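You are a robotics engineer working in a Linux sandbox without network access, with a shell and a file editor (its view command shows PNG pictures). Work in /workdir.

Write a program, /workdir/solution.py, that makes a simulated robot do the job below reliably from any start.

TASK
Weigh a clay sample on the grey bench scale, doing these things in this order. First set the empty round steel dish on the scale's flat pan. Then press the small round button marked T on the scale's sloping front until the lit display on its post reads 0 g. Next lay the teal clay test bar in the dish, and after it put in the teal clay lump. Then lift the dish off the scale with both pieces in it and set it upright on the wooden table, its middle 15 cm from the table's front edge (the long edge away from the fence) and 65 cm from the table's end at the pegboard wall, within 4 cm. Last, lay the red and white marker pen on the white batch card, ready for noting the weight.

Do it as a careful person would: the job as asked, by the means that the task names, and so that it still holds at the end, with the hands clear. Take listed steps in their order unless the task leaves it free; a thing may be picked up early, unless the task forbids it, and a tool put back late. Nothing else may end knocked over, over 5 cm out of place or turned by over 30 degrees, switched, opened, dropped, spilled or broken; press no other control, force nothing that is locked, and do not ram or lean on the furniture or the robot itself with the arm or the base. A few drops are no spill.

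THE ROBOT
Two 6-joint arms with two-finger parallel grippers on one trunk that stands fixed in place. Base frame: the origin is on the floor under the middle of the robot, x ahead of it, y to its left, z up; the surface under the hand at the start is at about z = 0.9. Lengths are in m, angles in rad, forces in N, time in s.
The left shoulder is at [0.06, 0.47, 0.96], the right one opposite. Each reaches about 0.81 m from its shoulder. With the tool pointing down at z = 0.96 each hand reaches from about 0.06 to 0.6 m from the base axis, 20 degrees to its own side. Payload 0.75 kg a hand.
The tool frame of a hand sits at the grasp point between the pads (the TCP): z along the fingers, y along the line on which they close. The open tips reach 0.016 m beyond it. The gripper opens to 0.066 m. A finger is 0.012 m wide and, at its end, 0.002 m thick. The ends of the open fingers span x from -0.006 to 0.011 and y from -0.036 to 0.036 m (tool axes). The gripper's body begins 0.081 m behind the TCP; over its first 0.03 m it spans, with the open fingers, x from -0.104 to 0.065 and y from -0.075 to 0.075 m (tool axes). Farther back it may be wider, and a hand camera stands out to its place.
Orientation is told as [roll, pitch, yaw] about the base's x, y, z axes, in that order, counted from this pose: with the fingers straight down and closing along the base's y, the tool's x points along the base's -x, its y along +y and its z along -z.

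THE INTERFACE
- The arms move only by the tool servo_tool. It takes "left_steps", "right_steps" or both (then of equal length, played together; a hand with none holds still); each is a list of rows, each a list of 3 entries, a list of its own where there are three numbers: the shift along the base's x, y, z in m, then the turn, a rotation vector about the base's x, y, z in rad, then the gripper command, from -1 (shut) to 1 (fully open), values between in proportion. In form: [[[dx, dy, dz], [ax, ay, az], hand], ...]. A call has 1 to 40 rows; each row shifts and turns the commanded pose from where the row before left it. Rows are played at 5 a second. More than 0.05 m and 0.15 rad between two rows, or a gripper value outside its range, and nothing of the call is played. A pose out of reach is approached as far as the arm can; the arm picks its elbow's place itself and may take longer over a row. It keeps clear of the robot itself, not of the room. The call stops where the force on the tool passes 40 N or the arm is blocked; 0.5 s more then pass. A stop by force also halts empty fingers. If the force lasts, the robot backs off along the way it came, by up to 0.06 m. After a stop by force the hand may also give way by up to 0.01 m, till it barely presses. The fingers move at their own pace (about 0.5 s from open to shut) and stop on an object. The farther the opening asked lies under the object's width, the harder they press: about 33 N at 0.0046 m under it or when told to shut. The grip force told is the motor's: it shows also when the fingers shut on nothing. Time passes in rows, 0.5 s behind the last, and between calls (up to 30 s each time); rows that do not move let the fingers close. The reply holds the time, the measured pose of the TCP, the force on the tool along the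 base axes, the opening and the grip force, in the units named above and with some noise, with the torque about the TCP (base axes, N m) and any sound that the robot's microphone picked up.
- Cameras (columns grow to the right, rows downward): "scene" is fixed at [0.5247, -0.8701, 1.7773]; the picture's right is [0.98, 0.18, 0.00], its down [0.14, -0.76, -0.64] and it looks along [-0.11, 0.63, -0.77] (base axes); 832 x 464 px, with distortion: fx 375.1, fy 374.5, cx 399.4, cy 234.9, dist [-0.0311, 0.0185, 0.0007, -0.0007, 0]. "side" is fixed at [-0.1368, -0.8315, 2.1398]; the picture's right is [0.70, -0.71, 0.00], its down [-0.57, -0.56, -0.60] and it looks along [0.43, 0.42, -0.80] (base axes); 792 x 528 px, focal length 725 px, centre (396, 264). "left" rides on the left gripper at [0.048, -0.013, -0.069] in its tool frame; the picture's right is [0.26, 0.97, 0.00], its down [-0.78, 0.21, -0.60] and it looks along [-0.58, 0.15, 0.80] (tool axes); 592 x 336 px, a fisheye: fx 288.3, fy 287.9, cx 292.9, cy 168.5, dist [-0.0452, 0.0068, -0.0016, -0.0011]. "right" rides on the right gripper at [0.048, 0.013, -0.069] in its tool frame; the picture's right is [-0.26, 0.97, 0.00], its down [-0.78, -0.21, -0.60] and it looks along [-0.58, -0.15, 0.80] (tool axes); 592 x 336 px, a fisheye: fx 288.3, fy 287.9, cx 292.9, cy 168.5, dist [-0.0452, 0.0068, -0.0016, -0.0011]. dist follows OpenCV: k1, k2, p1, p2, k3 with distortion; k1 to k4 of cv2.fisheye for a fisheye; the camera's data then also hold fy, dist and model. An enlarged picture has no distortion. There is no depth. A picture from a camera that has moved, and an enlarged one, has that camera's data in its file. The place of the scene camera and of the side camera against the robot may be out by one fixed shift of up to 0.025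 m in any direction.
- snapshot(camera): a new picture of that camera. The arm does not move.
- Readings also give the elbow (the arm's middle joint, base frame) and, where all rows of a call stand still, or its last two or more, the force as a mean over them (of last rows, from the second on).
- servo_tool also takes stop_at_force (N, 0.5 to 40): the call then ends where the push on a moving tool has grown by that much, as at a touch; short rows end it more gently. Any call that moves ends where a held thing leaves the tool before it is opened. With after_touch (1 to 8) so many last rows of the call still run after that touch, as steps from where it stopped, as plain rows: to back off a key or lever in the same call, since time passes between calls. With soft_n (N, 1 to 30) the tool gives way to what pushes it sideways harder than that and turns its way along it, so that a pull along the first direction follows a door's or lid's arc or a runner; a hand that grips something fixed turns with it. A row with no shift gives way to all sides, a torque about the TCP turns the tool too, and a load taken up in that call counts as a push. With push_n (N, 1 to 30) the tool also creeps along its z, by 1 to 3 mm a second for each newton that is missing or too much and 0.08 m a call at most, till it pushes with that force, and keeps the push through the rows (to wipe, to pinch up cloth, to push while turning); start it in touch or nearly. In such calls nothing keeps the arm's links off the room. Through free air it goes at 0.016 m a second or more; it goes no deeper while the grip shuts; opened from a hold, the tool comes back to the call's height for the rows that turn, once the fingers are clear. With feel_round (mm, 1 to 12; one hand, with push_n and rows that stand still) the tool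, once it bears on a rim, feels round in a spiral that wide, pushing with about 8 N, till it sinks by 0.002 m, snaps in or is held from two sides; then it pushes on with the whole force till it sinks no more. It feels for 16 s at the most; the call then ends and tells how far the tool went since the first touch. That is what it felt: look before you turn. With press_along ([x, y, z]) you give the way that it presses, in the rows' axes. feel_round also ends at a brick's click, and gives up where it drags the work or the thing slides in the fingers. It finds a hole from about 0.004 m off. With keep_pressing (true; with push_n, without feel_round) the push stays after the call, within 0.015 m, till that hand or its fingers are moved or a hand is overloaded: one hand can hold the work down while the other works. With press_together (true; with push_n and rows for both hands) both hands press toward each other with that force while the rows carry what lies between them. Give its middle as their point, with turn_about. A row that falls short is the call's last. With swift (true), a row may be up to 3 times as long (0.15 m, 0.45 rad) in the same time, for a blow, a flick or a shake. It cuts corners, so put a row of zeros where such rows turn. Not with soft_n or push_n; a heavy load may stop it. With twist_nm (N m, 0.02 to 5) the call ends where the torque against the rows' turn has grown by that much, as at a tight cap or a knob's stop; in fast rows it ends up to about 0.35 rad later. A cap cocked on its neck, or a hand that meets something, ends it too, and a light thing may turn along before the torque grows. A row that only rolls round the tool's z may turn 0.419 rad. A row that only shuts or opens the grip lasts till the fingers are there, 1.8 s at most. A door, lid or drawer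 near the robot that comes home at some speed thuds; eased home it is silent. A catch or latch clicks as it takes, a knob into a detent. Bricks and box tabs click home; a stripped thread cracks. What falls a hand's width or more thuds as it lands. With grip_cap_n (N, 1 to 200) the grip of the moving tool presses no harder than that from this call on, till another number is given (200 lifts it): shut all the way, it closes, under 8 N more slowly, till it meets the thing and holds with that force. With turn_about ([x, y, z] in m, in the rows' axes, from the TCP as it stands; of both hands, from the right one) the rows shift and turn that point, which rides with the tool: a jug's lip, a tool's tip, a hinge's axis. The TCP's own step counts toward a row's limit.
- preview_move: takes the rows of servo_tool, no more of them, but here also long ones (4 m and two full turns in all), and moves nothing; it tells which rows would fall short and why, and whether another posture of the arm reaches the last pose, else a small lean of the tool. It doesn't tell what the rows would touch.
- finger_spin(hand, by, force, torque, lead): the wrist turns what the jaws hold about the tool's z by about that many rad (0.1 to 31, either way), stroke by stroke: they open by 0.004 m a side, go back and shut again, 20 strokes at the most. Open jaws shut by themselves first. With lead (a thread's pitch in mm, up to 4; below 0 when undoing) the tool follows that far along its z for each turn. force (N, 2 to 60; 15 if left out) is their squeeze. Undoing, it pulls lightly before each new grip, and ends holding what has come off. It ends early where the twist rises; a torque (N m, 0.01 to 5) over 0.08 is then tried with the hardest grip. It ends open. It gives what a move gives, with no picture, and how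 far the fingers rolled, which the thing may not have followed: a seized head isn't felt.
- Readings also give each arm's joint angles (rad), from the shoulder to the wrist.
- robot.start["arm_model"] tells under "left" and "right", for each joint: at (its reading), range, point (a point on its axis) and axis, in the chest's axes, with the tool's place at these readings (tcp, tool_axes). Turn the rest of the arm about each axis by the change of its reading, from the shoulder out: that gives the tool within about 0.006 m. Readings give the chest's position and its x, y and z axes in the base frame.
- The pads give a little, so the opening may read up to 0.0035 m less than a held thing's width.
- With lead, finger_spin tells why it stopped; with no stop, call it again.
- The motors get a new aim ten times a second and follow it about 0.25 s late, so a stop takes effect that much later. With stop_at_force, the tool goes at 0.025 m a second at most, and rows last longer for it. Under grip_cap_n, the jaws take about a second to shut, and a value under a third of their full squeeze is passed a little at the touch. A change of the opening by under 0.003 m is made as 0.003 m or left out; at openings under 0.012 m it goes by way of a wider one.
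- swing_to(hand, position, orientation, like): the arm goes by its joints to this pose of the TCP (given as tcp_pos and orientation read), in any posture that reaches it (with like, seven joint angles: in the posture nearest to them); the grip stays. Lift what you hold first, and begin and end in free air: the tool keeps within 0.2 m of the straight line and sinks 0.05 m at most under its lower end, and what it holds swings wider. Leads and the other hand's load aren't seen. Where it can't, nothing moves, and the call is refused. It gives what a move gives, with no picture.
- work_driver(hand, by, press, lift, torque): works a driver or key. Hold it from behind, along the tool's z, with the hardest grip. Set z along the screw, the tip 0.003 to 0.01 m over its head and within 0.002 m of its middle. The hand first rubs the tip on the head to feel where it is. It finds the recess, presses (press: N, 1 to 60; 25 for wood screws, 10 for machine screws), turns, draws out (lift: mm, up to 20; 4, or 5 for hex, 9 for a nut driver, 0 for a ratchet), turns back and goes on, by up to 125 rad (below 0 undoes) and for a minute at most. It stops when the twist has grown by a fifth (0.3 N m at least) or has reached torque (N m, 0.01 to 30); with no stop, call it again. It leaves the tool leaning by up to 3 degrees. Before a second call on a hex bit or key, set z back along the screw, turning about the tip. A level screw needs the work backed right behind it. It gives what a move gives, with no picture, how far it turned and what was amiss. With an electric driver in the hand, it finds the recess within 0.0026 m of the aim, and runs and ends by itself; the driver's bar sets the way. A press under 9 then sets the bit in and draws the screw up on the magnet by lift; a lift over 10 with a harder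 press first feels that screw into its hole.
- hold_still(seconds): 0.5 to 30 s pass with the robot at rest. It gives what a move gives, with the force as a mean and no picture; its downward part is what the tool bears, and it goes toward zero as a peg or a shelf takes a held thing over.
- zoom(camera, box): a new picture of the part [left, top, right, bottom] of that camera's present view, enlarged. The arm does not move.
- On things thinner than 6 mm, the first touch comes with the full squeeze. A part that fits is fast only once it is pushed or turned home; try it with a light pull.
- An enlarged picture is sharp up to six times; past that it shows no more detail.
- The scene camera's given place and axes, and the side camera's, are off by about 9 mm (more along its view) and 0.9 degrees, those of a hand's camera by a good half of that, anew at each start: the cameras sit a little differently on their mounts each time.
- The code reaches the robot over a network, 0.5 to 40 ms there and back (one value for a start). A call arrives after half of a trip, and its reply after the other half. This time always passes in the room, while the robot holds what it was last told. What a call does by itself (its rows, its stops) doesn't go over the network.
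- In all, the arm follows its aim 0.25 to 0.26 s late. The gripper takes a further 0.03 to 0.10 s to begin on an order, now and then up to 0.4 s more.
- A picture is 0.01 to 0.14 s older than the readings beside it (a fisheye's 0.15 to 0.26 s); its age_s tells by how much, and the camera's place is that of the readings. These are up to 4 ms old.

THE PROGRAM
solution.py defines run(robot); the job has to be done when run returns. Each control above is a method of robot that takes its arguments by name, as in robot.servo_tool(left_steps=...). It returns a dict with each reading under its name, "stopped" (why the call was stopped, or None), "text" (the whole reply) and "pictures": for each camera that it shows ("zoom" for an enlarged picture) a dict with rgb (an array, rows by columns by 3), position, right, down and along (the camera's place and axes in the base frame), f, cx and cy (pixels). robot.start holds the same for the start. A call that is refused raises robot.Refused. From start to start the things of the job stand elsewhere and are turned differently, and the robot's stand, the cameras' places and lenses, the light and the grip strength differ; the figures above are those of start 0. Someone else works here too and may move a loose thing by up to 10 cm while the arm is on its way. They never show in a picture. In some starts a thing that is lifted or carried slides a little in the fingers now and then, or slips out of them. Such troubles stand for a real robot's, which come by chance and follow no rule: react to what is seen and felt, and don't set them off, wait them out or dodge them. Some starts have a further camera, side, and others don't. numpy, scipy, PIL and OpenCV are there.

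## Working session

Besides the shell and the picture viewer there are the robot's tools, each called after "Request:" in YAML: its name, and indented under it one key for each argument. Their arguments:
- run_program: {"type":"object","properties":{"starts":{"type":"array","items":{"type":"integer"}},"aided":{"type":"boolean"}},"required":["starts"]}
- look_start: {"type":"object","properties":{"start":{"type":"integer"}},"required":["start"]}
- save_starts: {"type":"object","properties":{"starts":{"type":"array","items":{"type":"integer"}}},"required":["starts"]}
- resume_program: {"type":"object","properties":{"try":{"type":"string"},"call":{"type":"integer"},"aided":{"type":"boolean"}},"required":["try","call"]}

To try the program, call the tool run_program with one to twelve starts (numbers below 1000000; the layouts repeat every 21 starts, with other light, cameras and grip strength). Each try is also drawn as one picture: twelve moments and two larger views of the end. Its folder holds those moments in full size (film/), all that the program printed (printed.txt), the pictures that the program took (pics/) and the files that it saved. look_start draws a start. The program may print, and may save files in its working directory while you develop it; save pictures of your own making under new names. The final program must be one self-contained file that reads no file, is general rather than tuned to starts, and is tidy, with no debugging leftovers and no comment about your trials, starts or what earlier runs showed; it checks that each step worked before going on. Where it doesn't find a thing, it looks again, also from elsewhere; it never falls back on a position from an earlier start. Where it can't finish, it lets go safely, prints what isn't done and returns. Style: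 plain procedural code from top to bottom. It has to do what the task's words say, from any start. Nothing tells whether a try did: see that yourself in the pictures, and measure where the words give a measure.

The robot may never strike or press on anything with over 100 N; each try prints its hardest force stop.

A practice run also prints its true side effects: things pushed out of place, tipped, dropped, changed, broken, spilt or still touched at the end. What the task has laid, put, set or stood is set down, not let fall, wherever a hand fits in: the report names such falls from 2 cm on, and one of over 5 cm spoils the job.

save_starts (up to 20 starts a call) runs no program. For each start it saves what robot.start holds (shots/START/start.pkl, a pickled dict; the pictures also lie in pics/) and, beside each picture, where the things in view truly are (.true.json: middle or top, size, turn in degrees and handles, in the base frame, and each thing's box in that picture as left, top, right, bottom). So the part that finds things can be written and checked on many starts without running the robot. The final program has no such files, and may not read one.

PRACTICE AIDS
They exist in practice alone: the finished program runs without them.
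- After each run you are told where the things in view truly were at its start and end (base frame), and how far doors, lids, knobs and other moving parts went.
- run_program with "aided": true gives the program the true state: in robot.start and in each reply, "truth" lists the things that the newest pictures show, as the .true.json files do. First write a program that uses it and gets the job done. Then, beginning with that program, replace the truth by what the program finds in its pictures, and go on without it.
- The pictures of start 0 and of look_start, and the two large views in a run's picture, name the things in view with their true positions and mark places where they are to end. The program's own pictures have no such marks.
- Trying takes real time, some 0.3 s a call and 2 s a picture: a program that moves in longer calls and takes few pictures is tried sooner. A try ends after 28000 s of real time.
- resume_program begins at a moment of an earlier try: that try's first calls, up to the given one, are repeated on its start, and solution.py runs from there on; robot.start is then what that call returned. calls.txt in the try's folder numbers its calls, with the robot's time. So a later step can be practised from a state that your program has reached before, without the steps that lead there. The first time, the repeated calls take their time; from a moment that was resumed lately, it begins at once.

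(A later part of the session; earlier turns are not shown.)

```bash
cd /workdir/dev; cat parts/00_head.py parts/10_kin.py parts/20_cam.py parts/22_edges.py parts/25_scale.py
```

```text
"""Weighs a clay sample on the bench scale, then lays the marker pen on the batch card."""
import itertools
from functools import partial

import cv2
import numpy as np
from scipy.spatial.transform import Rotation

# ---------------------------------------------------------------- sizes of the things (m)

TABLE_Z, TABLE_DEPTH, TABLE_LENGTH = 0.9, 0.73, 1.6
FRAME_GAP, FRAME_TOP = 0.045, 1.07  # the metal frame that stands past the table's free end
GOAL_FROM_FRONT, GOAL_FROM_END = 0.15, 0.65
OPEN = 0.066

# The scale's own frame lies on the table under the middle of the pan; x runs towards the post.
PAN_TOP = 0.105
SCALE_BOXES = [((-0.2, -0.159, 0.0), (0.13, 0.159, PAN_TOP)),
               ((0.128, -0.015, 0.0), (0.158, 0.015, 0.33)),
               ((0.124, -0.09, 0.322), (0.16, 0.09, 0.42))]
BUTTON = np.array([-0.165, -0.06, 0.066])
BUTTON_AXIS = np.array([0.51, 0.0, -0.86])
DISPLAY = np.array([0.126, 0.0, 0.377])

THINGS = ("dish", "bar", "lump", "pen", "card")
DISH_HEIGHT, DISH_RIM, DISH_FOOT = 0.042, 0.0735, 0.065
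DISH_FLOOR, DISH_SLOPE = 0.0135, 0.34  # the height at which things lie in it, and its wall's lean
HALF_SIZE = {"bar": np.array([0.05, 0.015, 0.0125]), "lump": np.array([0.022, 0.018, 0.009]),
             "pen": np.array([0.0675, 0.009, 0.009]), "card": np.array([0.0635, 0.038, 0.001])}

# ---------------------------------------------------------------- arm kinematics

SHOULDER = {"left": np.array([0.06, 0.47, 0.96]), "right": np.array([0.06, -0.47, 0.96])}
JOINT_SIGN = {"left": np.array([-1.0, 1, 1, -1, 1, -1]), "right": np.ones(6)}
UPPER_ARM, UPPER_BEND, FOREARM, TOOL_LENGTH = 0.3059, 0.1974, 0.300, 0.200
JOINT_LOW = np.array([-1.6, -1.75, 0.035, -2.95, 0.25, -2.95])
JOINT_HIGH = np.array([1.6, 1.19, 2.9, 2.95, 2.13, 2.95])
WRIST_REACH = 0.599
EASY_REACH = 0.572  # on a straighter arm, the joints' friction reads as a large force
DOWN = np.diag([-1.0, 1.0, -1.0])
UP = np.array([0.0, 0.0, 1.0])
YAWS = np.radians(np.arange(0, 360, 15))
RING = np.stack([np.cos(YAWS), np.sin(YAWS), 0 * YAWS], 1)


def unit(v):
    return v / (np.linalg.norm(v, axis=-1, keepdims=True) + 1e-12)


def turn(vector):
    """Rotation matrices from rotation vectors."""
    vector = np.asarray(vector, float)
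    return Rotation.from_rotvec(vector.reshape(-1, 3)).as_matrix().reshape(vector.shape + (3,))


def turn_vector(matrix):
    return Rotation.from_matrix(matrix).as_rotvec()


def about(axis, angle):
    """Rotation matrices about the x (0), y (1) or z (2) axis."""
    matrix = np.zeros(np.shape(angle) + (3, 3))
    i, j = (axis + 1) % 3, (axis + 2) % 3
    matrix[..., axis, axis] = 1
    matrix[..., i, i] = matrix[..., j, j] = np.cos(angle)
    matrix[..., j, i] = np.sin(angle)
    matrix[..., i, j] = -np.sin(angle)
    return matrix


def rotate(matrix, vector):
    return np.einsum("...ij,...j->...i", matrix, vector)


def arm_pose(hand, q):
    """TCP, tool axes and elbow for joint angles (any leading shape)."""
    waist = about(2, q[..., 0])
    elbow = SHOULDER[hand] + UPPER_ARM * (waist @ about(1, q[..., 1] + UPPER_BEND))[..., 2]
    forearm = waist @ about(1, q[..., 1] + q[..., 2])
    axes = forearm @ about(2, q[..., 3]) @ about(1, q[..., 4]) @ about(2, q[..., 5])
    return elbow + FOREARM * forearm[..., 2] + TOOL_LENGTH * axes[..., 2], axes, elbow


def arm_joints(hand, tcp, axes):
    """Elbow-up joint angles for tool poses, and the length from shoulder to wrist."""
    wrist = tcp - TOOL_LENGTH * axes[..., 2] - SHOULDER[hand]
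    stretch = np.linalg.norm(wrist, axis=-1)
    d = np.clip(stretch, 0.05, UPPER_ARM + FOREARM - 1e-4)
    waist = np.arctan2(wrist[..., 1], wrist[..., 0])
    line = np.arctan2(np.hypot(wrist[..., 0], wrist[..., 1]), wrist[..., 2])
    upper = line - np.arccos((UPPER_ARM ** 2 + d * d - FOREARM ** 2) / (2 * UPPER_ARM * d))
    fore = line + np.arccos((FOREARM ** 2 + d * d - UPPER_ARM ** 2) / (2 * FOREARM * d))
    m = np.swapaxes(about(2, waist) @ about(1, fore), -1, -2) @ axes
    q = np.stack([waist, upper - UPPER_BEND, fore - upper + UPPER_BEND,
                  np.arctan2(m[..., 1, 2], m[..., 0, 2]), np.arccos(np.clip(m[..., 2, 2], -1, 1)),
                  np.arctan2(m[..., 2, 1], -m[..., 2, 0])], -1)
    return q, stretch


def read_joints(reply, hand):
    """The motors' angles, by way of the tool's reading, which is steadier than their own."""
    told = np.array(reply[hand + "_joint angles"])[[0, 1, 3, 4, 5, 6]] * JOINT_SIGN[hand]
    axes = Rotation.from_euler("xyz", reply[hand + "_orientation"]).as_matrix() @ DOWN
    q, _ = arm_joints(hand, np.array(reply[hand + "_tcp_pos"]), axes)
    return q if np.abs(q - told).max() < 0.05 else told


def tool_axes(heading, tilt, roll):
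    """Fingers down, their tips tilted towards the heading, then rolled about the tool's z."""
    return about(2, heading) @ about(1, -np.asarray(tilt, float)) @ DOWN @ about(2, roll)


# ---------------------------------------------------------------- pictures

def camera_axes(picture):
    return np.stack([picture["right"], picture["down"], picture["along"]], 1)


def placed(picture, position, axes):
    return dict(picture, position=position, right=axes[:, 0], down=axes[:, 1], along=axes[:, 2])


def project(picture, points):
    """Pixel indices (column, row) of points; those behind the camera fall far outside."""
    x, y, z = np.moveaxis((points - picture["position"]) @ camera_axes(picture), -1, 0)
    if picture.get("model") == "fisheye":
        r = np.hypot(x, y) + 1e-12
        angle = np.arctan2(r, z)
        k, s = picture["dist"], angle * angle
        gain = angle * (1 + s * (k[0] + s * (k[1] + s * (k[2] + s * k[3])))) / r
        a, b, ahead = x * gain, y * gain, angle < 1.08
    else:
        a, b = x / np.maximum(z, 1e-3), y / np.maximum(z, 1e-3)
        s = a * a + b * b
        ahead = (z > 0.01) & (s < 4)
        if "dist" in picture:
            k1, k2, p1, p2, k3 = picture["dist"]
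            gain = 1 + s * (k1 + s * (k2 + s * k3))
            a, b = (a * gain + 2 * p1 * a * b + p2 * (s + 2 * a * a),
                    b * gain + 2 * p2 * a * b + p1 * (s + 2 * b * b))
    pixels = np.stack([picture["cx"] - 0.5 + picture["f"] * a,
                       picture["cy"] - 0.5 + picture.get("fy", picture["f"]) * b], -1)
    return np.where(ahead[..., None], pixels, -9999.0)


def in_picture(picture, pixels, border=2):
    rows, columns = picture["rgb"].shape[:2]
    return ((pixels >= border) & (pixels <= [columns - 1 - border, rows - 1 - border])).all(-1)


def sample(image, pixels):
    """Bilinear look-up of an image at pixels of any leading shape; zero outside."""
    flat = pixels.reshape(-1, 2).astype(np.float32)
    padded = np.zeros((-(-len(flat) // 1024) * 1024, 2), np.float32)
    padded[:len(flat)] = flat
    values = cv2.remap(image, padded.reshape(-1, 1024, 2), None, cv2.INTER_LINEAR)
    values = values.reshape((-1,) + image.shape[2:])[:len(flat)]
    return values.reshape(pixels.shape[:-1] + image.shape[2:])


def plane_grid(low, high, step, z):
    """Points of a level plane; rows run along x and columns along y."""
    x, y = np.meshgrid(np.arange(low[0], high[0], step), np.arange(low[1], high[1], step), indexing="ij")
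    return np.stack([x, y, np.full_like(x, z)], -1)


def top_view(picture, grid):
    """The picture as it falls on a plane grid, smoothed where it is finer than the grid."""
    middle = grid[len(grid) // 2, grid.shape[1] // 2]
    distance = min(np.linalg.norm(middle - picture["position"]), 1.5 * (picture["position"][2] - middle[2]))
    pixels_per_cell = picture["f"] * (grid[1, 0, 0] - grid[0, 0, 0]) / max(distance, 0.05)
    image = cv2.GaussianBlur(picture["rgb"].astype(np.float32), (0, 0), np.clip(0.35 * pixels_per_cell, 0.3, 2.5))
    return sample(image, project(picture, grid))


def hit_plane(origin, rays, z):
    return origin + rays * ((z - origin[..., 2:]) / np.minimum(rays[..., 2:], -0.02))


def chroma(image):
    """Two colour measures that do not depend on brightness: red over blue, and purple over green."""
    level = np.log(image.astype(np.float32) + 6)
    return np.stack([level[..., 0] - level[..., 2], level[..., 0] + level[..., 2] - 2 * level[..., 1]], -1)


def disc(diameter):
    return cv2.getStructuringElement(cv2.MORPH_ELLIPSE, (diameter, diameter))


def grown(mask, diameter):
    return cv2.dilate(mask.astype(np.uint8), disc(diameter)) > 0


def shrunk(mask, diameter):
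    return cv2.erode(mask.astype(np.uint8), disc(diameter)) > 0


def edge_field(picture, blur):
    """The edges of a picture as vectors of at most unit length, at twice their normal's angle."""
    key = ("edges", blur)
    if key not in picture["cache"]:
        level = cv2.GaussianBlur(np.log(picture["rgb"].astype(np.float32) + 20), (0, 0), 0.9)
        gy, gx = np.gradient(level, axis=(0, 1))
        field = np.dstack([(gx * gx - gy * gy).mean(-1), (2 * gx * gy).mean(-1)])
        field /= np.linalg.norm(field, axis=-1, keepdims=True) + 0.03 ** 2
        picture["cache"][key] = cv2.GaussianBlur(field, (0, 0), blur)
    return picture["cache"][key]


def edge_fit(picture, points, tangents, blur):
    """How well each point of an outline lies on an edge that runs its way (-1 to 1)."""
    pixels = project(picture, points)
    dx, dy = np.moveaxis(unit(project(picture, points + 1e-3 * tangents) - pixels), -1, 0)
    field = sample(edge_field(picture, blur), pixels)
    return field[..., 0] * (dy * dy - dx * dx) - field[..., 1] * 2 * dx * dy


def outline(lines, spacing):
    """Evenly spaced points and their tangents along polylines."""
    points, tangents = [], []
    for line in lines:
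        for a, b in zip(np.array(line[:-1], float), np.array(line[1:], float)):
            count = max(int(np.linalg.norm(b - a) / spacing), 2)
            points += list(a + (np.arange(count)[:, None] + 0.5) / count * (b - a))
            tangents += [unit(b - a)] * count
    return np.array(points), np.array(tangents)


def rectangle(x0, x1, y0, y1, z):
    return [(x0, y0, z), (x1, y0, z), (x1, y1, z), (x0, y1, z), (x0, y0, z)]


def box_lines(low, high):
    bottom, top = [rectangle(low[0], high[0], low[1], high[1], z) for z in (low[2], high[2])]
    return [bottom, top] + list(zip(bottom[:4], top[:4]))


def posed(poses, points):
    """Points of a thing's own frame for many poses (x, y, z, yaw) of that thing."""
    return poses[..., None, :3] + points @ np.swapaxes(about(2, poses[..., 3]), -1, -2)


def pose_grid(*ranges):
    return np.stack(np.meshgrid(*ranges, indexing="ij"), -1).reshape(-1, len(ranges))


def best_near(score, pose, steps, rounds):
    """Climbs to the best score of many poses at once, on ever finer grids round a pose."""
    for _ in range(rounds):
        poses = pose + pose_grid(*[np.arange(-2, 3) * step if step else [0.0] for step in steps])
        scores = score(poses)
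        pose, steps = poses[scores.argmax()], np.array(steps) * 0.6
    return pose, scores.max()


def to_scale(scale, points):
    return (points - [scale[0], scale[1], TABLE_Z]) @ about(2, scale[2])


def from_scale(scale, points):
    return np.asarray(points) @ about(2, scale[2]).T + [scale[0], scale[1], TABLE_Z]


def hidden_by_scale(eye, points, scale, margin):
    """Which points the scale, grown by a margin, hides from the eye."""
    eye = to_scale(scale, eye).astype(np.float32)
    inverse = 1 / (to_scale(scale, points).astype(np.float32) - eye + np.float32(1e-9))
    hidden = np.zeros(points.shape[:-1], bool)
    for low, high in SCALE_BOXES:
        enter, leave = np.float32(0), np.float32(1)
        for k in range(3):
            a, b = [inverse[..., k] * np.float32(side - eye[k]) for side in (low[k] - margin, high[k] + margin)]
            enter, leave = np.maximum(enter, np.minimum(a, b)), np.minimum(leave, np.maximum(a, b))
        hidden |= enter < leave
    return hidden



def scale_outline(eye):
    """The scale's edges, in its own frame, that can be seen from an eye in that frame."""
    lines = [rectangle(-0.114, 0.114, -0.159, 0.159, 0.101), rectangle(-0.2, 0.13, -0.151, 0.151, 0.012),
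             [(-0.2, -0.151, 0.035), (-0.2, 0.151, 0.035)]]
    lines += [[(-0.2, y, 0.035), (-0.122, y, 0.08)] for y in (-0.151, 0.151)]
    lines += box_lines((0.126, -0.088, 0.324), (0.159, 0.088, 0.415))
    aside = 0.013 * np.cross(UP, unit((eye - [0.143, 0, 0]) * [1, 1, 0]))
    lines += [[np.array([0.143, 0, z]) + side * aside for z in (0.11, 0.3)] for side in (-1, 1)]
    points, tangents = outline(lines, 0.02)
    origin = (0, 0, 0)
    seen = ~hidden_by_scale(from_scale(origin, eye), from_scale(origin, points), origin, -0.012)
    return points[seen], tangents[seen]


def scale_score(pictures, scale, blur):
    """A function that scores poses of the scale near a given one."""
    outlines = [scale_outline(to_scale(scale, p["position"])) for p in pictures]

    def score(poses):
        return np.mean([edge_fit(p, posed(poses, points), posed(poses * [0, 0, 0, 1], tangents), blur).mean(-1)
                        for p, (points, tangents) in zip(pictures, outlines)], 0)
    return score


def refine_scale(pictures, scale, step):
    """The pose (x, y, yaw) of the scale near a guess, and how well it fits."""
    pose = np.array([scale[0], scale[1], TABLE_Z, scale[2]])
    for blur, size in ((3.0, step), (1.2, step / 3)):
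        pose, fit = best_near(scale_score(pictures, scale, blur), pose, [size, size, 0, 3 * size], 3)
    return pose[[0, 1, 3]], fit


def search_scale(picture):
    """The best pose of the scale anywhere on the table in one picture, and how well it fits."""
    blur = max(0.006 * picture["f"] / np.linalg.norm(picture["position"] - [0.55, 0, 1.0]), 1.5)
    found = []
    for y in np.arange(-0.6, 0.6, 0.2):
        score = scale_score([picture], (0.6, y + 0.1, 0), blur)
        poses = pose_grid(np.arange(0.33, 0.85, 0.0125), np.arange(y, y + 0.2, 0.0125), [TABLE_Z],
                          np.radians(np.arange(-24, 25, 8)))
        scores = score(poses)
        found += [(scores[k], poses[k, [0, 1, 3]]) for k in np.argsort(-scores)[:3]]
    found.sort(key=lambda f: -f[0])
    return max((refine_scale([picture], scale, 0.008) for _, scale in found[:5]), key=lambda f: f[1])


def find_scale(pictures):
    return max((search_scale(picture) for picture in pictures), key=lambda f: f[1])
```

```bash
cd /workdir/dev; cat parts/30_cal.py parts/50_clear.py
```

```text
# ---------------------------------------------------------------- calibration on the wood's grain
# Each hand picture is matched to the grain that the fixed cameras see. One fit then gives the
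# true places of the fixed cameras, the zero offsets of the joints and the hand cameras' mounts.

MAP_LOW, MAP_STEP = np.array([0.1, -1.1]), 0.002
TABLE_MAP = plane_grid(MAP_LOW, (1.1, 1.1), MAP_STEP, TABLE_Z)
GRAIN_BANDS = [(2.0, 10.0), (0.9, 5.0)]
CALIBRATION = {"scene": slice(0, 6), "side": slice(6, 12), "left": slice(12, 24), "right": slice(24, 36)}
FIXED_SPREAD = [0.015] * 3 + [0.012] * 3
ARM_SPREAD = [0.012] * 3 + [0.035] * 3 + [0.0007] * 3 + [0.006] * 3
FINGER_TIP = np.array([0.003, 0.0, 0.016])
CALIBRATION_SPREAD = np.array(FIXED_SPREAD * 2 + ARM_SPREAD * 2)


def corrected(picture, calibration):
    """The picture with its camera where the calibration says that it truly was."""
    name, (position, axes) = picture["camera"], picture["told"]
    c = calibration[CALIBRATION[name]]
    if name in SHOULDER:
        tcp, tool, _ = arm_pose(name, np.stack([picture["joints"], picture["joints"] + c[:6]]))
        from_tip = tool[0].T @ (position - tcp[0]) + c[6:9] - FINGER_TIP
        position = tcp[1] + tool[1] @ (FINGER_TIP + turn(c[9:]) @ from_tip)
        return placed(picture, position, tool[1] @ turn(c[9:]) @ tool[0].T @ axes)
    return placed(picture, position + c[:3], turn(c[3:]) @ axes)


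def mount_shift(pictures):
    """How far a hand camera sits from its told place, by the outline of the open fingers in its pictures."""
    tcp, tool, _ = arm_pose(pictures[0]["camera"], pictures[0]["joints"])
    position, axes = pictures[0]["told"]
    camera = placed(pictures[0], tool.T @ (position - tcp), tool.T @ axes)
    level = np.log(np.percentile([p["rgb"].mean(-1) for p in pictures], 70, 0) + 20).astype(np.float32)
    near = np.sign(camera["position"][1]) * OPEN / 2
    points, tangents = outline([[(back, y, -0.02), (-0.0011, y, 0.016), (0.0085, y, 0.016), (front, y, -0.02)]
                                for y, back, front in ((near, -0.0051, 0.0227), (-near, -0.0089, 0.0205))], 0.002)
    outward = np.cross(tangents, [0, 1, 0])

    def contrast(shifts, gap):
        outside, inside = [sample(level, project(camera, points + side * gap * outward - shifts[:, None]))
                           for side in (1, -1)]
        return np.tanh(outside - inside).mean(-1)

    shifts = pose_grid(*[np.arange(-0.016, 0.0161, 0.002)] * 3)
    shift = shifts[contrast(shifts, 0.003).argmax()]
    for gap in (0.002, 0.0012, 0.0006):
        shift, _ = best_near(lambda s: contrast(s, gap), shift, [gap] * 3, 4)
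    return shift


def wood_colour(view, region):
    """Chroma and brightness of the wood: the commonest warm colour in a region of a top view."""
    colour, level = chroma(view[region]), view[region].mean(-1)
    warm = (level > 60) & (colour[:, 0] > 0.15)
    if warm.sum() < 500:
        return None
    warm &= colour[:, 0] > np.percentile(colour[warm, 0], 75) - 0.12
    return np.median(colour[warm], 0), np.median(level[warm])


def wood_mask(view, wood):
    """Bare table in a top view, knots and cracks included."""
    off = np.abs(chroma(cv2.GaussianBlur(view, (0, 0), 1.0)) - wood[0])
    mask = (off[..., 0] < 0.14) & (off[..., 1] < 0.09) & (view.mean(-1) > 0.45 * wood[1])
    return shrunk(grown(shrunk(mask, 3), 17), 21)


def grain(view, mask, band):
    """Band-passed brightness of even contrast, zero outside the mask."""
    weight = mask.astype(np.float32)

    def smooth(values, sigma):
        return cv2.GaussianBlur(values * weight, (0, 0), sigma) / (cv2.GaussianBlur(weight, (0, 0), sigma) + 1e-4)

    level = np.log(view.mean(-1) + 6)
    detail = smooth(level, band[0]) - smooth(level, band[1])
    return detail / np.sqrt(smooth(detail * detail, 12) + 1e-4) * weight


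def table_wood(picture, scale, reach):
    """Top view of the table from a picture, and its mask of bare wood within reach of the camera."""
    view = top_view(picture, TABLE_MAP)
    near = np.linalg.norm(TABLE_MAP[..., :2] - picture["position"][:2], axis=-1) < reach
    near &= (view.max(-1) > 0) & ~hidden_by_scale(picture["position"], TABLE_MAP, scale, 0.02)
    wood = wood_colour(view, near & (np.abs(TABLE_MAP[..., 0] - 0.6) < 0.3) & (np.abs(TABLE_MAP[..., 1]) < 0.7))
    picture["cache"]["wood"] = wood
    return view, near & (wood_mask(view, wood) if wood else False)


def grain_map(picture, scale):
    """Per band: grain, its slopes along x and y, and where it is valid."""
    view, mask = table_wood(picture, scale, 3.0)
    layers = [grain(view, mask, band) for band in GRAIN_BANDS]
    return [np.dstack([g, *np.gradient(g, MAP_STEP), shrunk(mask, 3)]).astype(np.float32) for g in layers]


def grain_rays(picture, scale):
    """Rays from a hand camera to bare wood, and the grain (per band) that each one sees."""
    view, mask = table_wood(picture, scale, min(0.5, 3 * (picture["position"][2] - TABLE_Z)))
    if mask.sum() < 3000:
        return None
    cells = tuple(np.random.default_rng(0).permutation(np.argwhere(mask))[:9000].T)
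    return TABLE_MAP[cells] - picture["position"], [grain(view, mask, band)[cells] for band in GRAIN_BANDS]


def on_map(layer, points):
    return sample(layer, ((points[..., :2] - MAP_LOW) / MAP_STEP)[..., ::-1])


def slide_onto_grain(origin, rays, seen, layer, change, rounds):
    """Improves a camera's shift and turn so that its grain fits the map; gives the correlation too."""
    prior = np.array([0.025] * 3 + [0.06] * 3) ** -2.0
    for _ in range(rounds):
        points = hit_plane(origin + change[:3], rays @ turn(change[3:]).T, TABLE_Z)
        arms = points - origin - change[:3]
        mapped = on_map(layer, points)
        valid = mapped[:, 3] > 0.99
        if valid.mean() < 0.25:
            return change, 0.0, valid
        error = seen - mapped[:, 0]
        slope = np.c_[mapped[:, 1:3], -(mapped[:, 1:3] * arms[:, :2]).sum(1) / arms[:, 2]]
        jacobian = np.c_[slope, np.cross(arms, slope)]
        weighted = jacobian.T * (valid * 300 / len(rays) / (1 + (error / 0.7) ** 2))
        change = change + np.linalg.solve(weighted @ jacobian + np.diag(prior), 1.5 * weighted @ error - prior * change)
    a, b = seen[valid], mapped[valid, 0]
    return change, a @ b / np.sqrt((a @ a) * (b @ b) + 1e-9), valid


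def match_grain(picture, rays, seen, fixed, layers, wide):
    """Pairs of rays, from a hand picture and a fixed one, that meet on the table; or None."""
    origin = picture["position"]
    guesses = [np.zeros(6)]
    if wide:
        angles = np.radians(np.arange(-7.5, 7.6, 1.25))
        turns = np.stack(np.meshgrid(angles, angles, angles), -1).reshape(-1, 3)
        points = hit_plane(origin, np.swapaxes(turn(turns) @ rays[:900].T, 1, 2), TABLE_Z)
        coarse = layers[0][..., 0].copy()
        for shift in [(dx, dy, 0) for dx in (-0.02, 0, 0.02) for dy in (-0.02, 0.02)]:
            score = on_map(coarse, points + shift) @ seen[0][:900]
            guesses += [np.r_[shift, turns[k]] for k in np.argsort(-score)[:3]]
    tried = []
    for change in guesses:
        for band in (0, 1):
            change, fit, _ = slide_onto_grain(origin, rays[:2500], seen[band][:2500], layers[band], change, 8)
        tried.append((fit, change))
    change = max(tried, key=lambda t: t[0])[1]
    change, fit, valid = slide_onto_grain(origin, rays, seen[1], layers[1], change, 20)
    if fit < 0.55:
        return None
    rays = rays[valid][:40]
    points = hit_plane(origin + change[:3], rays @ turn(change[3:]).T, TABLE_Z)
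    return {"pictures": (picture, fixed), "fit": fit,
            "rays": (rays @ camera_axes(picture), (points - fixed["position"]) @ camera_axes(fixed))}


def match_misses(matches, calibration):
    """How far apart (x, y) the paired rays of each match land on the table."""
    cameras = {id(p): p for match in matches for p in match["pictures"]}
    cameras = {key: corrected(p, calibration) for key, p in cameras.items()}
    misses = []
    for match in matches:
        a, b = [hit_plane(cameras[id(p)]["position"], rays @ camera_axes(cameras[id(p)]).T, TABLE_Z)
                for p, rays in zip(match["pictures"], match["rays"])]
        misses.append((a - b)[:, :2])
    return np.array(misses)


def fit_calibration(matches, calibration, expected):
    """Robust fit of all calibration figures; also gives each match's remaining miss."""
    spread = np.array([0.003, 0.008])
    for tolerance in (0.03, 0.015, 0.008, 0.005, 0.004, 0.004):
        misses = match_misses(matches, calibration)
        size = np.sqrt(((misses * [1, 0.5]) ** 2).sum(-1).mean(-1))
        weight = (1 / (1 + (size / tolerance) ** 2))[:, None, None] / spread
        jacobian = np.stack([((match_misses(matches, calibration + step) - misses) * weight).ravel() / 1e-5
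                             for step in 1e-5 * np.eye(len(calibration))], 1)
        prior = CALIBRATION_SPREAD ** -2.0
        slope = jacobian.T @ (misses * weight).ravel() + prior * (calibration - expected)
        calibration = calibration - np.linalg.solve(jacobian.T @ jacobian + np.diag(prior), slope)
    return calibration, size


def calibrate(far_pictures, hand_pictures, scale):
    """The calibration, and how many pictures agree with it for each camera."""
    expected = np.zeros(len(CALIBRATION_SPREAD))
    for hand in {p["camera"] for p in hand_pictures}:
        expected[CALIBRATION[hand]][6:9] = mount_shift([p for p in hand_pictures if p["camera"] == hand])
    calibration = expected
    agreeing = {name: 0 for name in CALIBRATION}
    for wide in (True, False):
        fixed = [corrected(p, calibration) for p in far_pictures]
        maps = [grain_map(p, scale) for p in fixed]
        matches = []
        for picture in [corrected(p, calibration) for p in hand_pictures]:
            seen = grain_rays(picture, scale)
            if seen:
                matches += [match_grain(picture, *seen, p, layers, wide) for p, layers in zip(fixed, maps)]
        matches = [m for m in matches if m]
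        if not matches:
            return calibration, agreeing
        calibration, size = fit_calibration(matches, calibration, expected)
    for name in agreeing:
        agreeing[name] = len({id(m["pictures"][0]) for m, miss in zip(matches, size)
                              if miss < 0.006 and name in [p["camera"] for p in m["pictures"]]})
    return calibration, agreeing


# ---------------------------------------------------------------- keeping clear

def hand_balls(opening):
    """Balls (x, y, z, radius) in the tool's frame that cover the fingers, the gripper and the wrist."""
    balls = []
    for side in (-1, 1):
        for z, back, front, radius in [(0.0135, -0.002, 0.008, 0.0025), (0.005, -0.002, 0.009, 0.0035),
                                       (-0.007, -0.004, 0.012, 0.0055), (-0.02, -0.006, 0.015, 0.008),
                                       (-0.035, -0.008, 0.017, 0.0115), (-0.052, -0.011, 0.017, 0.015),
                                       (-0.07, -0.012, 0.012, 0.015)]:
            balls += [(x, side * (opening / 2 + radius), z, radius) for x in (back, (back + front) / 2, front)]
    balls += [(x, y, -0.09, 0.012) for x in (-0.02, 0.02) for y in (-0.065, -0.04, 0.04, 0.065)]
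    balls += [(0.052, y, -0.076, 0.015) for y in (-0.013, 0.013)]
    balls += [(x, y, z, 0.016) for x, z in ((-0.097, -0.107), (-0.074, -0.116)) for y in (-0.011, 0.011)]
    balls += [(0, 0, -0.115, 0.04), (0, 0, -0.16, 0.035), (0, 0, -0.2, 0.04)]
    return np.array(balls)


def box_distance(points, low, high):
    x, y, z = [np.abs(points[..., k] - (low[k] + high[k]) / 2) - (high[k] - low[k]) / 2 for k in range(3)]
    outside = np.sqrt(np.maximum(x, 0) ** 2 + np.maximum(y, 0) ** 2 + np.maximum(z, 0) ** 2)
    return outside + np.minimum(np.maximum(np.maximum(x, y), z), 0)


def scale_distance(scale, points, sunk=0.0):
    """Distance to the scale, with its body counted lower by so much."""
    local = to_scale(scale, points)
    post, display = [box_distance(local, *box) for box in SCALE_BOXES[1:]]
    local = local + sunk * UP
    slope = np.minimum((BUTTON - local) @ BUTTON_AXIS - 0.002, box_distance(local, (-0.12, -0.2, 0), (0.2, 0.2, 0.2)))
    return np.minimum(np.maximum(box_distance(local, *SCALE_BOXES[0]), slope), np.minimum(post, display))


def thing_distance(name, pose, points):
    local = (points - pose[:3]) @ about(2, pose[3])
    rounding = HALF_SIZE[name][2] if name == "lump" else 0.0
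    return box_distance(local, rounding - HALF_SIZE[name], HALF_SIZE[name] - rounding) - rounding


def wall_radius(height):
    return DISH_RIM - (DISH_HEIGHT - height) * np.tan(DISH_SLOPE)


def dish_distance(base, points):
    radius = np.hypot(points[..., 0] - base[0], points[..., 1] - base[1])
    height = points[..., 2] - base[2]
    level = np.clip(height - (wall_radius(height) - radius) * np.sin(2 * DISH_SLOPE) / 2, 0, DISH_HEIGHT)
    return np.hypot(radius - wall_radius(level), height - level) - 0.0015


def room_distance(world, points, ignore=()):
    """Distance from points to the nearest thing that is known to be there."""
    frame = np.maximum(points[..., 1] - (world["end"] - TABLE_LENGTH - FRAME_GAP), points[..., 2] - FRAME_TOP)
    nearest = np.minimum(world["end"] - points[..., 1], frame)
    if "table" not in ignore:
        nearest = np.minimum(nearest, points[..., 2] - TABLE_Z)
    nearest = np.minimum(nearest, scale_distance(world["scale"], points, 0.015 * ("pan" in ignore)))
    if "dish" not in ignore and world["dish"] is not None:
        nearest = np.minimum(nearest, dish_distance(world["dish"], points))
    for name in ("bar", "lump", "pen"):
        if name not in ignore and world[name] is not None:
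            nearest = np.minimum(nearest, thing_distance(name, world[name], points))
    for x, y, radius, height in world["clutter"]:
        aside = np.hypot(points[..., 0] - x, points[..., 1] - y) - radius
        nearest = np.minimum(nearest, np.maximum(aside, points[..., 2] - TABLE_Z - height))
    return nearest


def ball_clearance(world, tcp, axes, balls, ignore=()):
    points = tcp[..., None, :] + balls[..., :3] @ np.swapaxes(axes, -1, -2)
    return (room_distance(world, points.reshape(-1, 3), ignore).reshape(points.shape[:-1]) - balls[..., 3]).min(-1)


def arm_clearance(world, hand, q, balls, ignore=()):
    """Least gap between the room and the hand's balls or the forearm."""
    tcp, axes, elbow = arm_pose(hand, q)
    wrist = tcp - TOOL_LENGTH * axes[..., 2]
    forearm = elbow[..., None, :] + np.linspace(0.2, 0.85, 4)[:, None] * (wrist - elbow)[..., None, :]
    return np.minimum(ball_clearance(world, tcp, axes, balls, ignore), room_distance(world, forearm).min(-1) - 0.04)


def joint_offsets(world, hand):
    return world["calibration"][CALIBRATION[hand]][:6]


def within_limits(world, hand, q):
    motors = q - joint_offsets(world, hand)
    return ((motors > JOINT_LOW) & (motors < JOINT_HIGH)).all(-1)


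def reach(world, hand, tcp, axes):
    """True joint angles for true tool poses, whether the arm can take them, and its stretch."""
    q, stretch = arm_joints(hand, tcp, axes)
    return q, (stretch < WRIST_REACH) & (stretch > 0.2) & within_limits(world, hand, q), stretch


def beyond(value, start, scale):
    return (np.maximum(value - start, 0) / scale) ** 2


def posture_cost(world, hand, tcp, axes):
    """Joint angles, and a cost that grows towards the arm's limits and is infinite past them."""
    q, possible, stretch = reach(world, hand, tcp, axes)
    cost = beyond(stretch, 0.54, 0.05) + beyond(stretch, EASY_REACH, 0.01) + beyond(-stretch, -0.32, 0.08)
    cost += beyond(-q[..., 4], -0.75, 0.35) + beyond(q[..., 4], 1.9, 0.2)
    cost += beyond(np.abs(q[..., 3]), 1.0, 0.8) + beyond(np.abs(q[..., 5]), 1.8, 0.9)
    return q, np.where(possible & (stretch < WRIST_REACH - 0.004), cost, np.inf)


def raised(hand, tcp, axes, rise, inward=0.0):
    """The TCP higher up, at first in the fingers' plane, and drawn in so far that the arm does not straighten."""
    closing = axes[..., 1]
    slant = -closing * [1, 1, 0] * closing[..., 2:] / np.maximum(1 - closing[..., 2:] ** 2, 0.5)
    shift = rise * UP + min(rise, 0.03) * slant
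    wrist = tcp - TOOL_LENGTH * axes[..., 2] - SHOULDER[hand]
    limit = np.maximum(np.linalg.norm(wrist, axis=-1, keepdims=True) - 0.4 * max(rise - 0.025, 0), EASY_REACH)
    allowed = np.sqrt(np.maximum(limit ** 2 - (wrist + shift)[..., 2:] ** 2, 0.01))
    outward = (wrist + shift) * [1, 1, 0]
    return tcp + shift - unit(outward) * np.maximum(np.linalg.norm(outward, axis=-1, keepdims=True) - allowed, inward)


def leg(hand, start, end, level):
    """A straight path in the joints; if level, changed so that the tool turns about the vertical only."""
    path = np.linspace(start, end, 17)
    if level:
        tcp, axes, _ = arm_pose(hand, path[1:])
        m = axes @ axes[-1].T
        upright = about(2, np.arctan2(m[:, 1, 0] - m[:, 0, 1], m[:, 0, 0] + m[:, 1, 1])) @ axes[-1]
        path[1:] = arm_joints(hand, tcp + TOOL_LENGTH * (upright - axes)[..., 2], upright)[0]
    return path


def keeps_clear(gaps, wanted):
    """Whether a path keeps the wanted gap, leaving out the way off its start and on to its end."""
    part = np.linspace(0, 1, len(gaps))
    needed = np.minimum(min(gaps[0], wanted) + 0.1 * part, min(gaps[-1], wanted) + 0.1 * (1 - part))
    return (gaps >= np.minimum(needed, wanted) - 0.002).all()


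def free_path(world, hand, start, end, balls, level):
    """The corners of a clear joint path, by way of raised and drawn-in poses if need be; or None."""
    def eased(q, rise, inward):
        tcp, axes, _ = arm_pose(hand, q)
        q, possible, _ = reach(world, hand, raised(hand, tcp, axes, rise, inward), axes)
        return [q] if possible else []

    routes = [[start, end]]
    for rise, inward in [(0.04, 0), (0.08, 0.02), (0.12, 0.02), (0.12, 0.07), (0.06, 0.1), (0.17, 0.1), (0.12, 0.18), (0.2, 0.2)]:
        first, last = eased(start, rise, inward), eased(end, rise, inward)
        routes += [[start] + via + [end] for via in (first, last, first + last)]
    if not level:
        home = reach(world, hand, *park_pose(hand))[0]
        routes += [route[:2] + [home] + route[2:] for route in routes if len(route) == 4] + [[start, home, end]]
    paths = [np.concatenate([leg(hand, a, b, level) for a, b in zip(route, route[1:])]) for route in routes]
    gaps = [arm_clearance(world, hand, path, balls) for path in paths]
    for wanted in (0.04, 0.025, 0.012):
        for route, path, gap in zip(routes, paths, gaps):
            smooth = np.abs(np.diff(path, axis=0)).max() < 0.6 and within_limits(world, hand, path[3:]).all()
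            if keeps_clear(gap, wanted) and (smooth or not level):
                return route
    return None


def park_pose(hand):
    return SHOULDER[hand] + [0.19, 0.0, 0.18], DOWN
```

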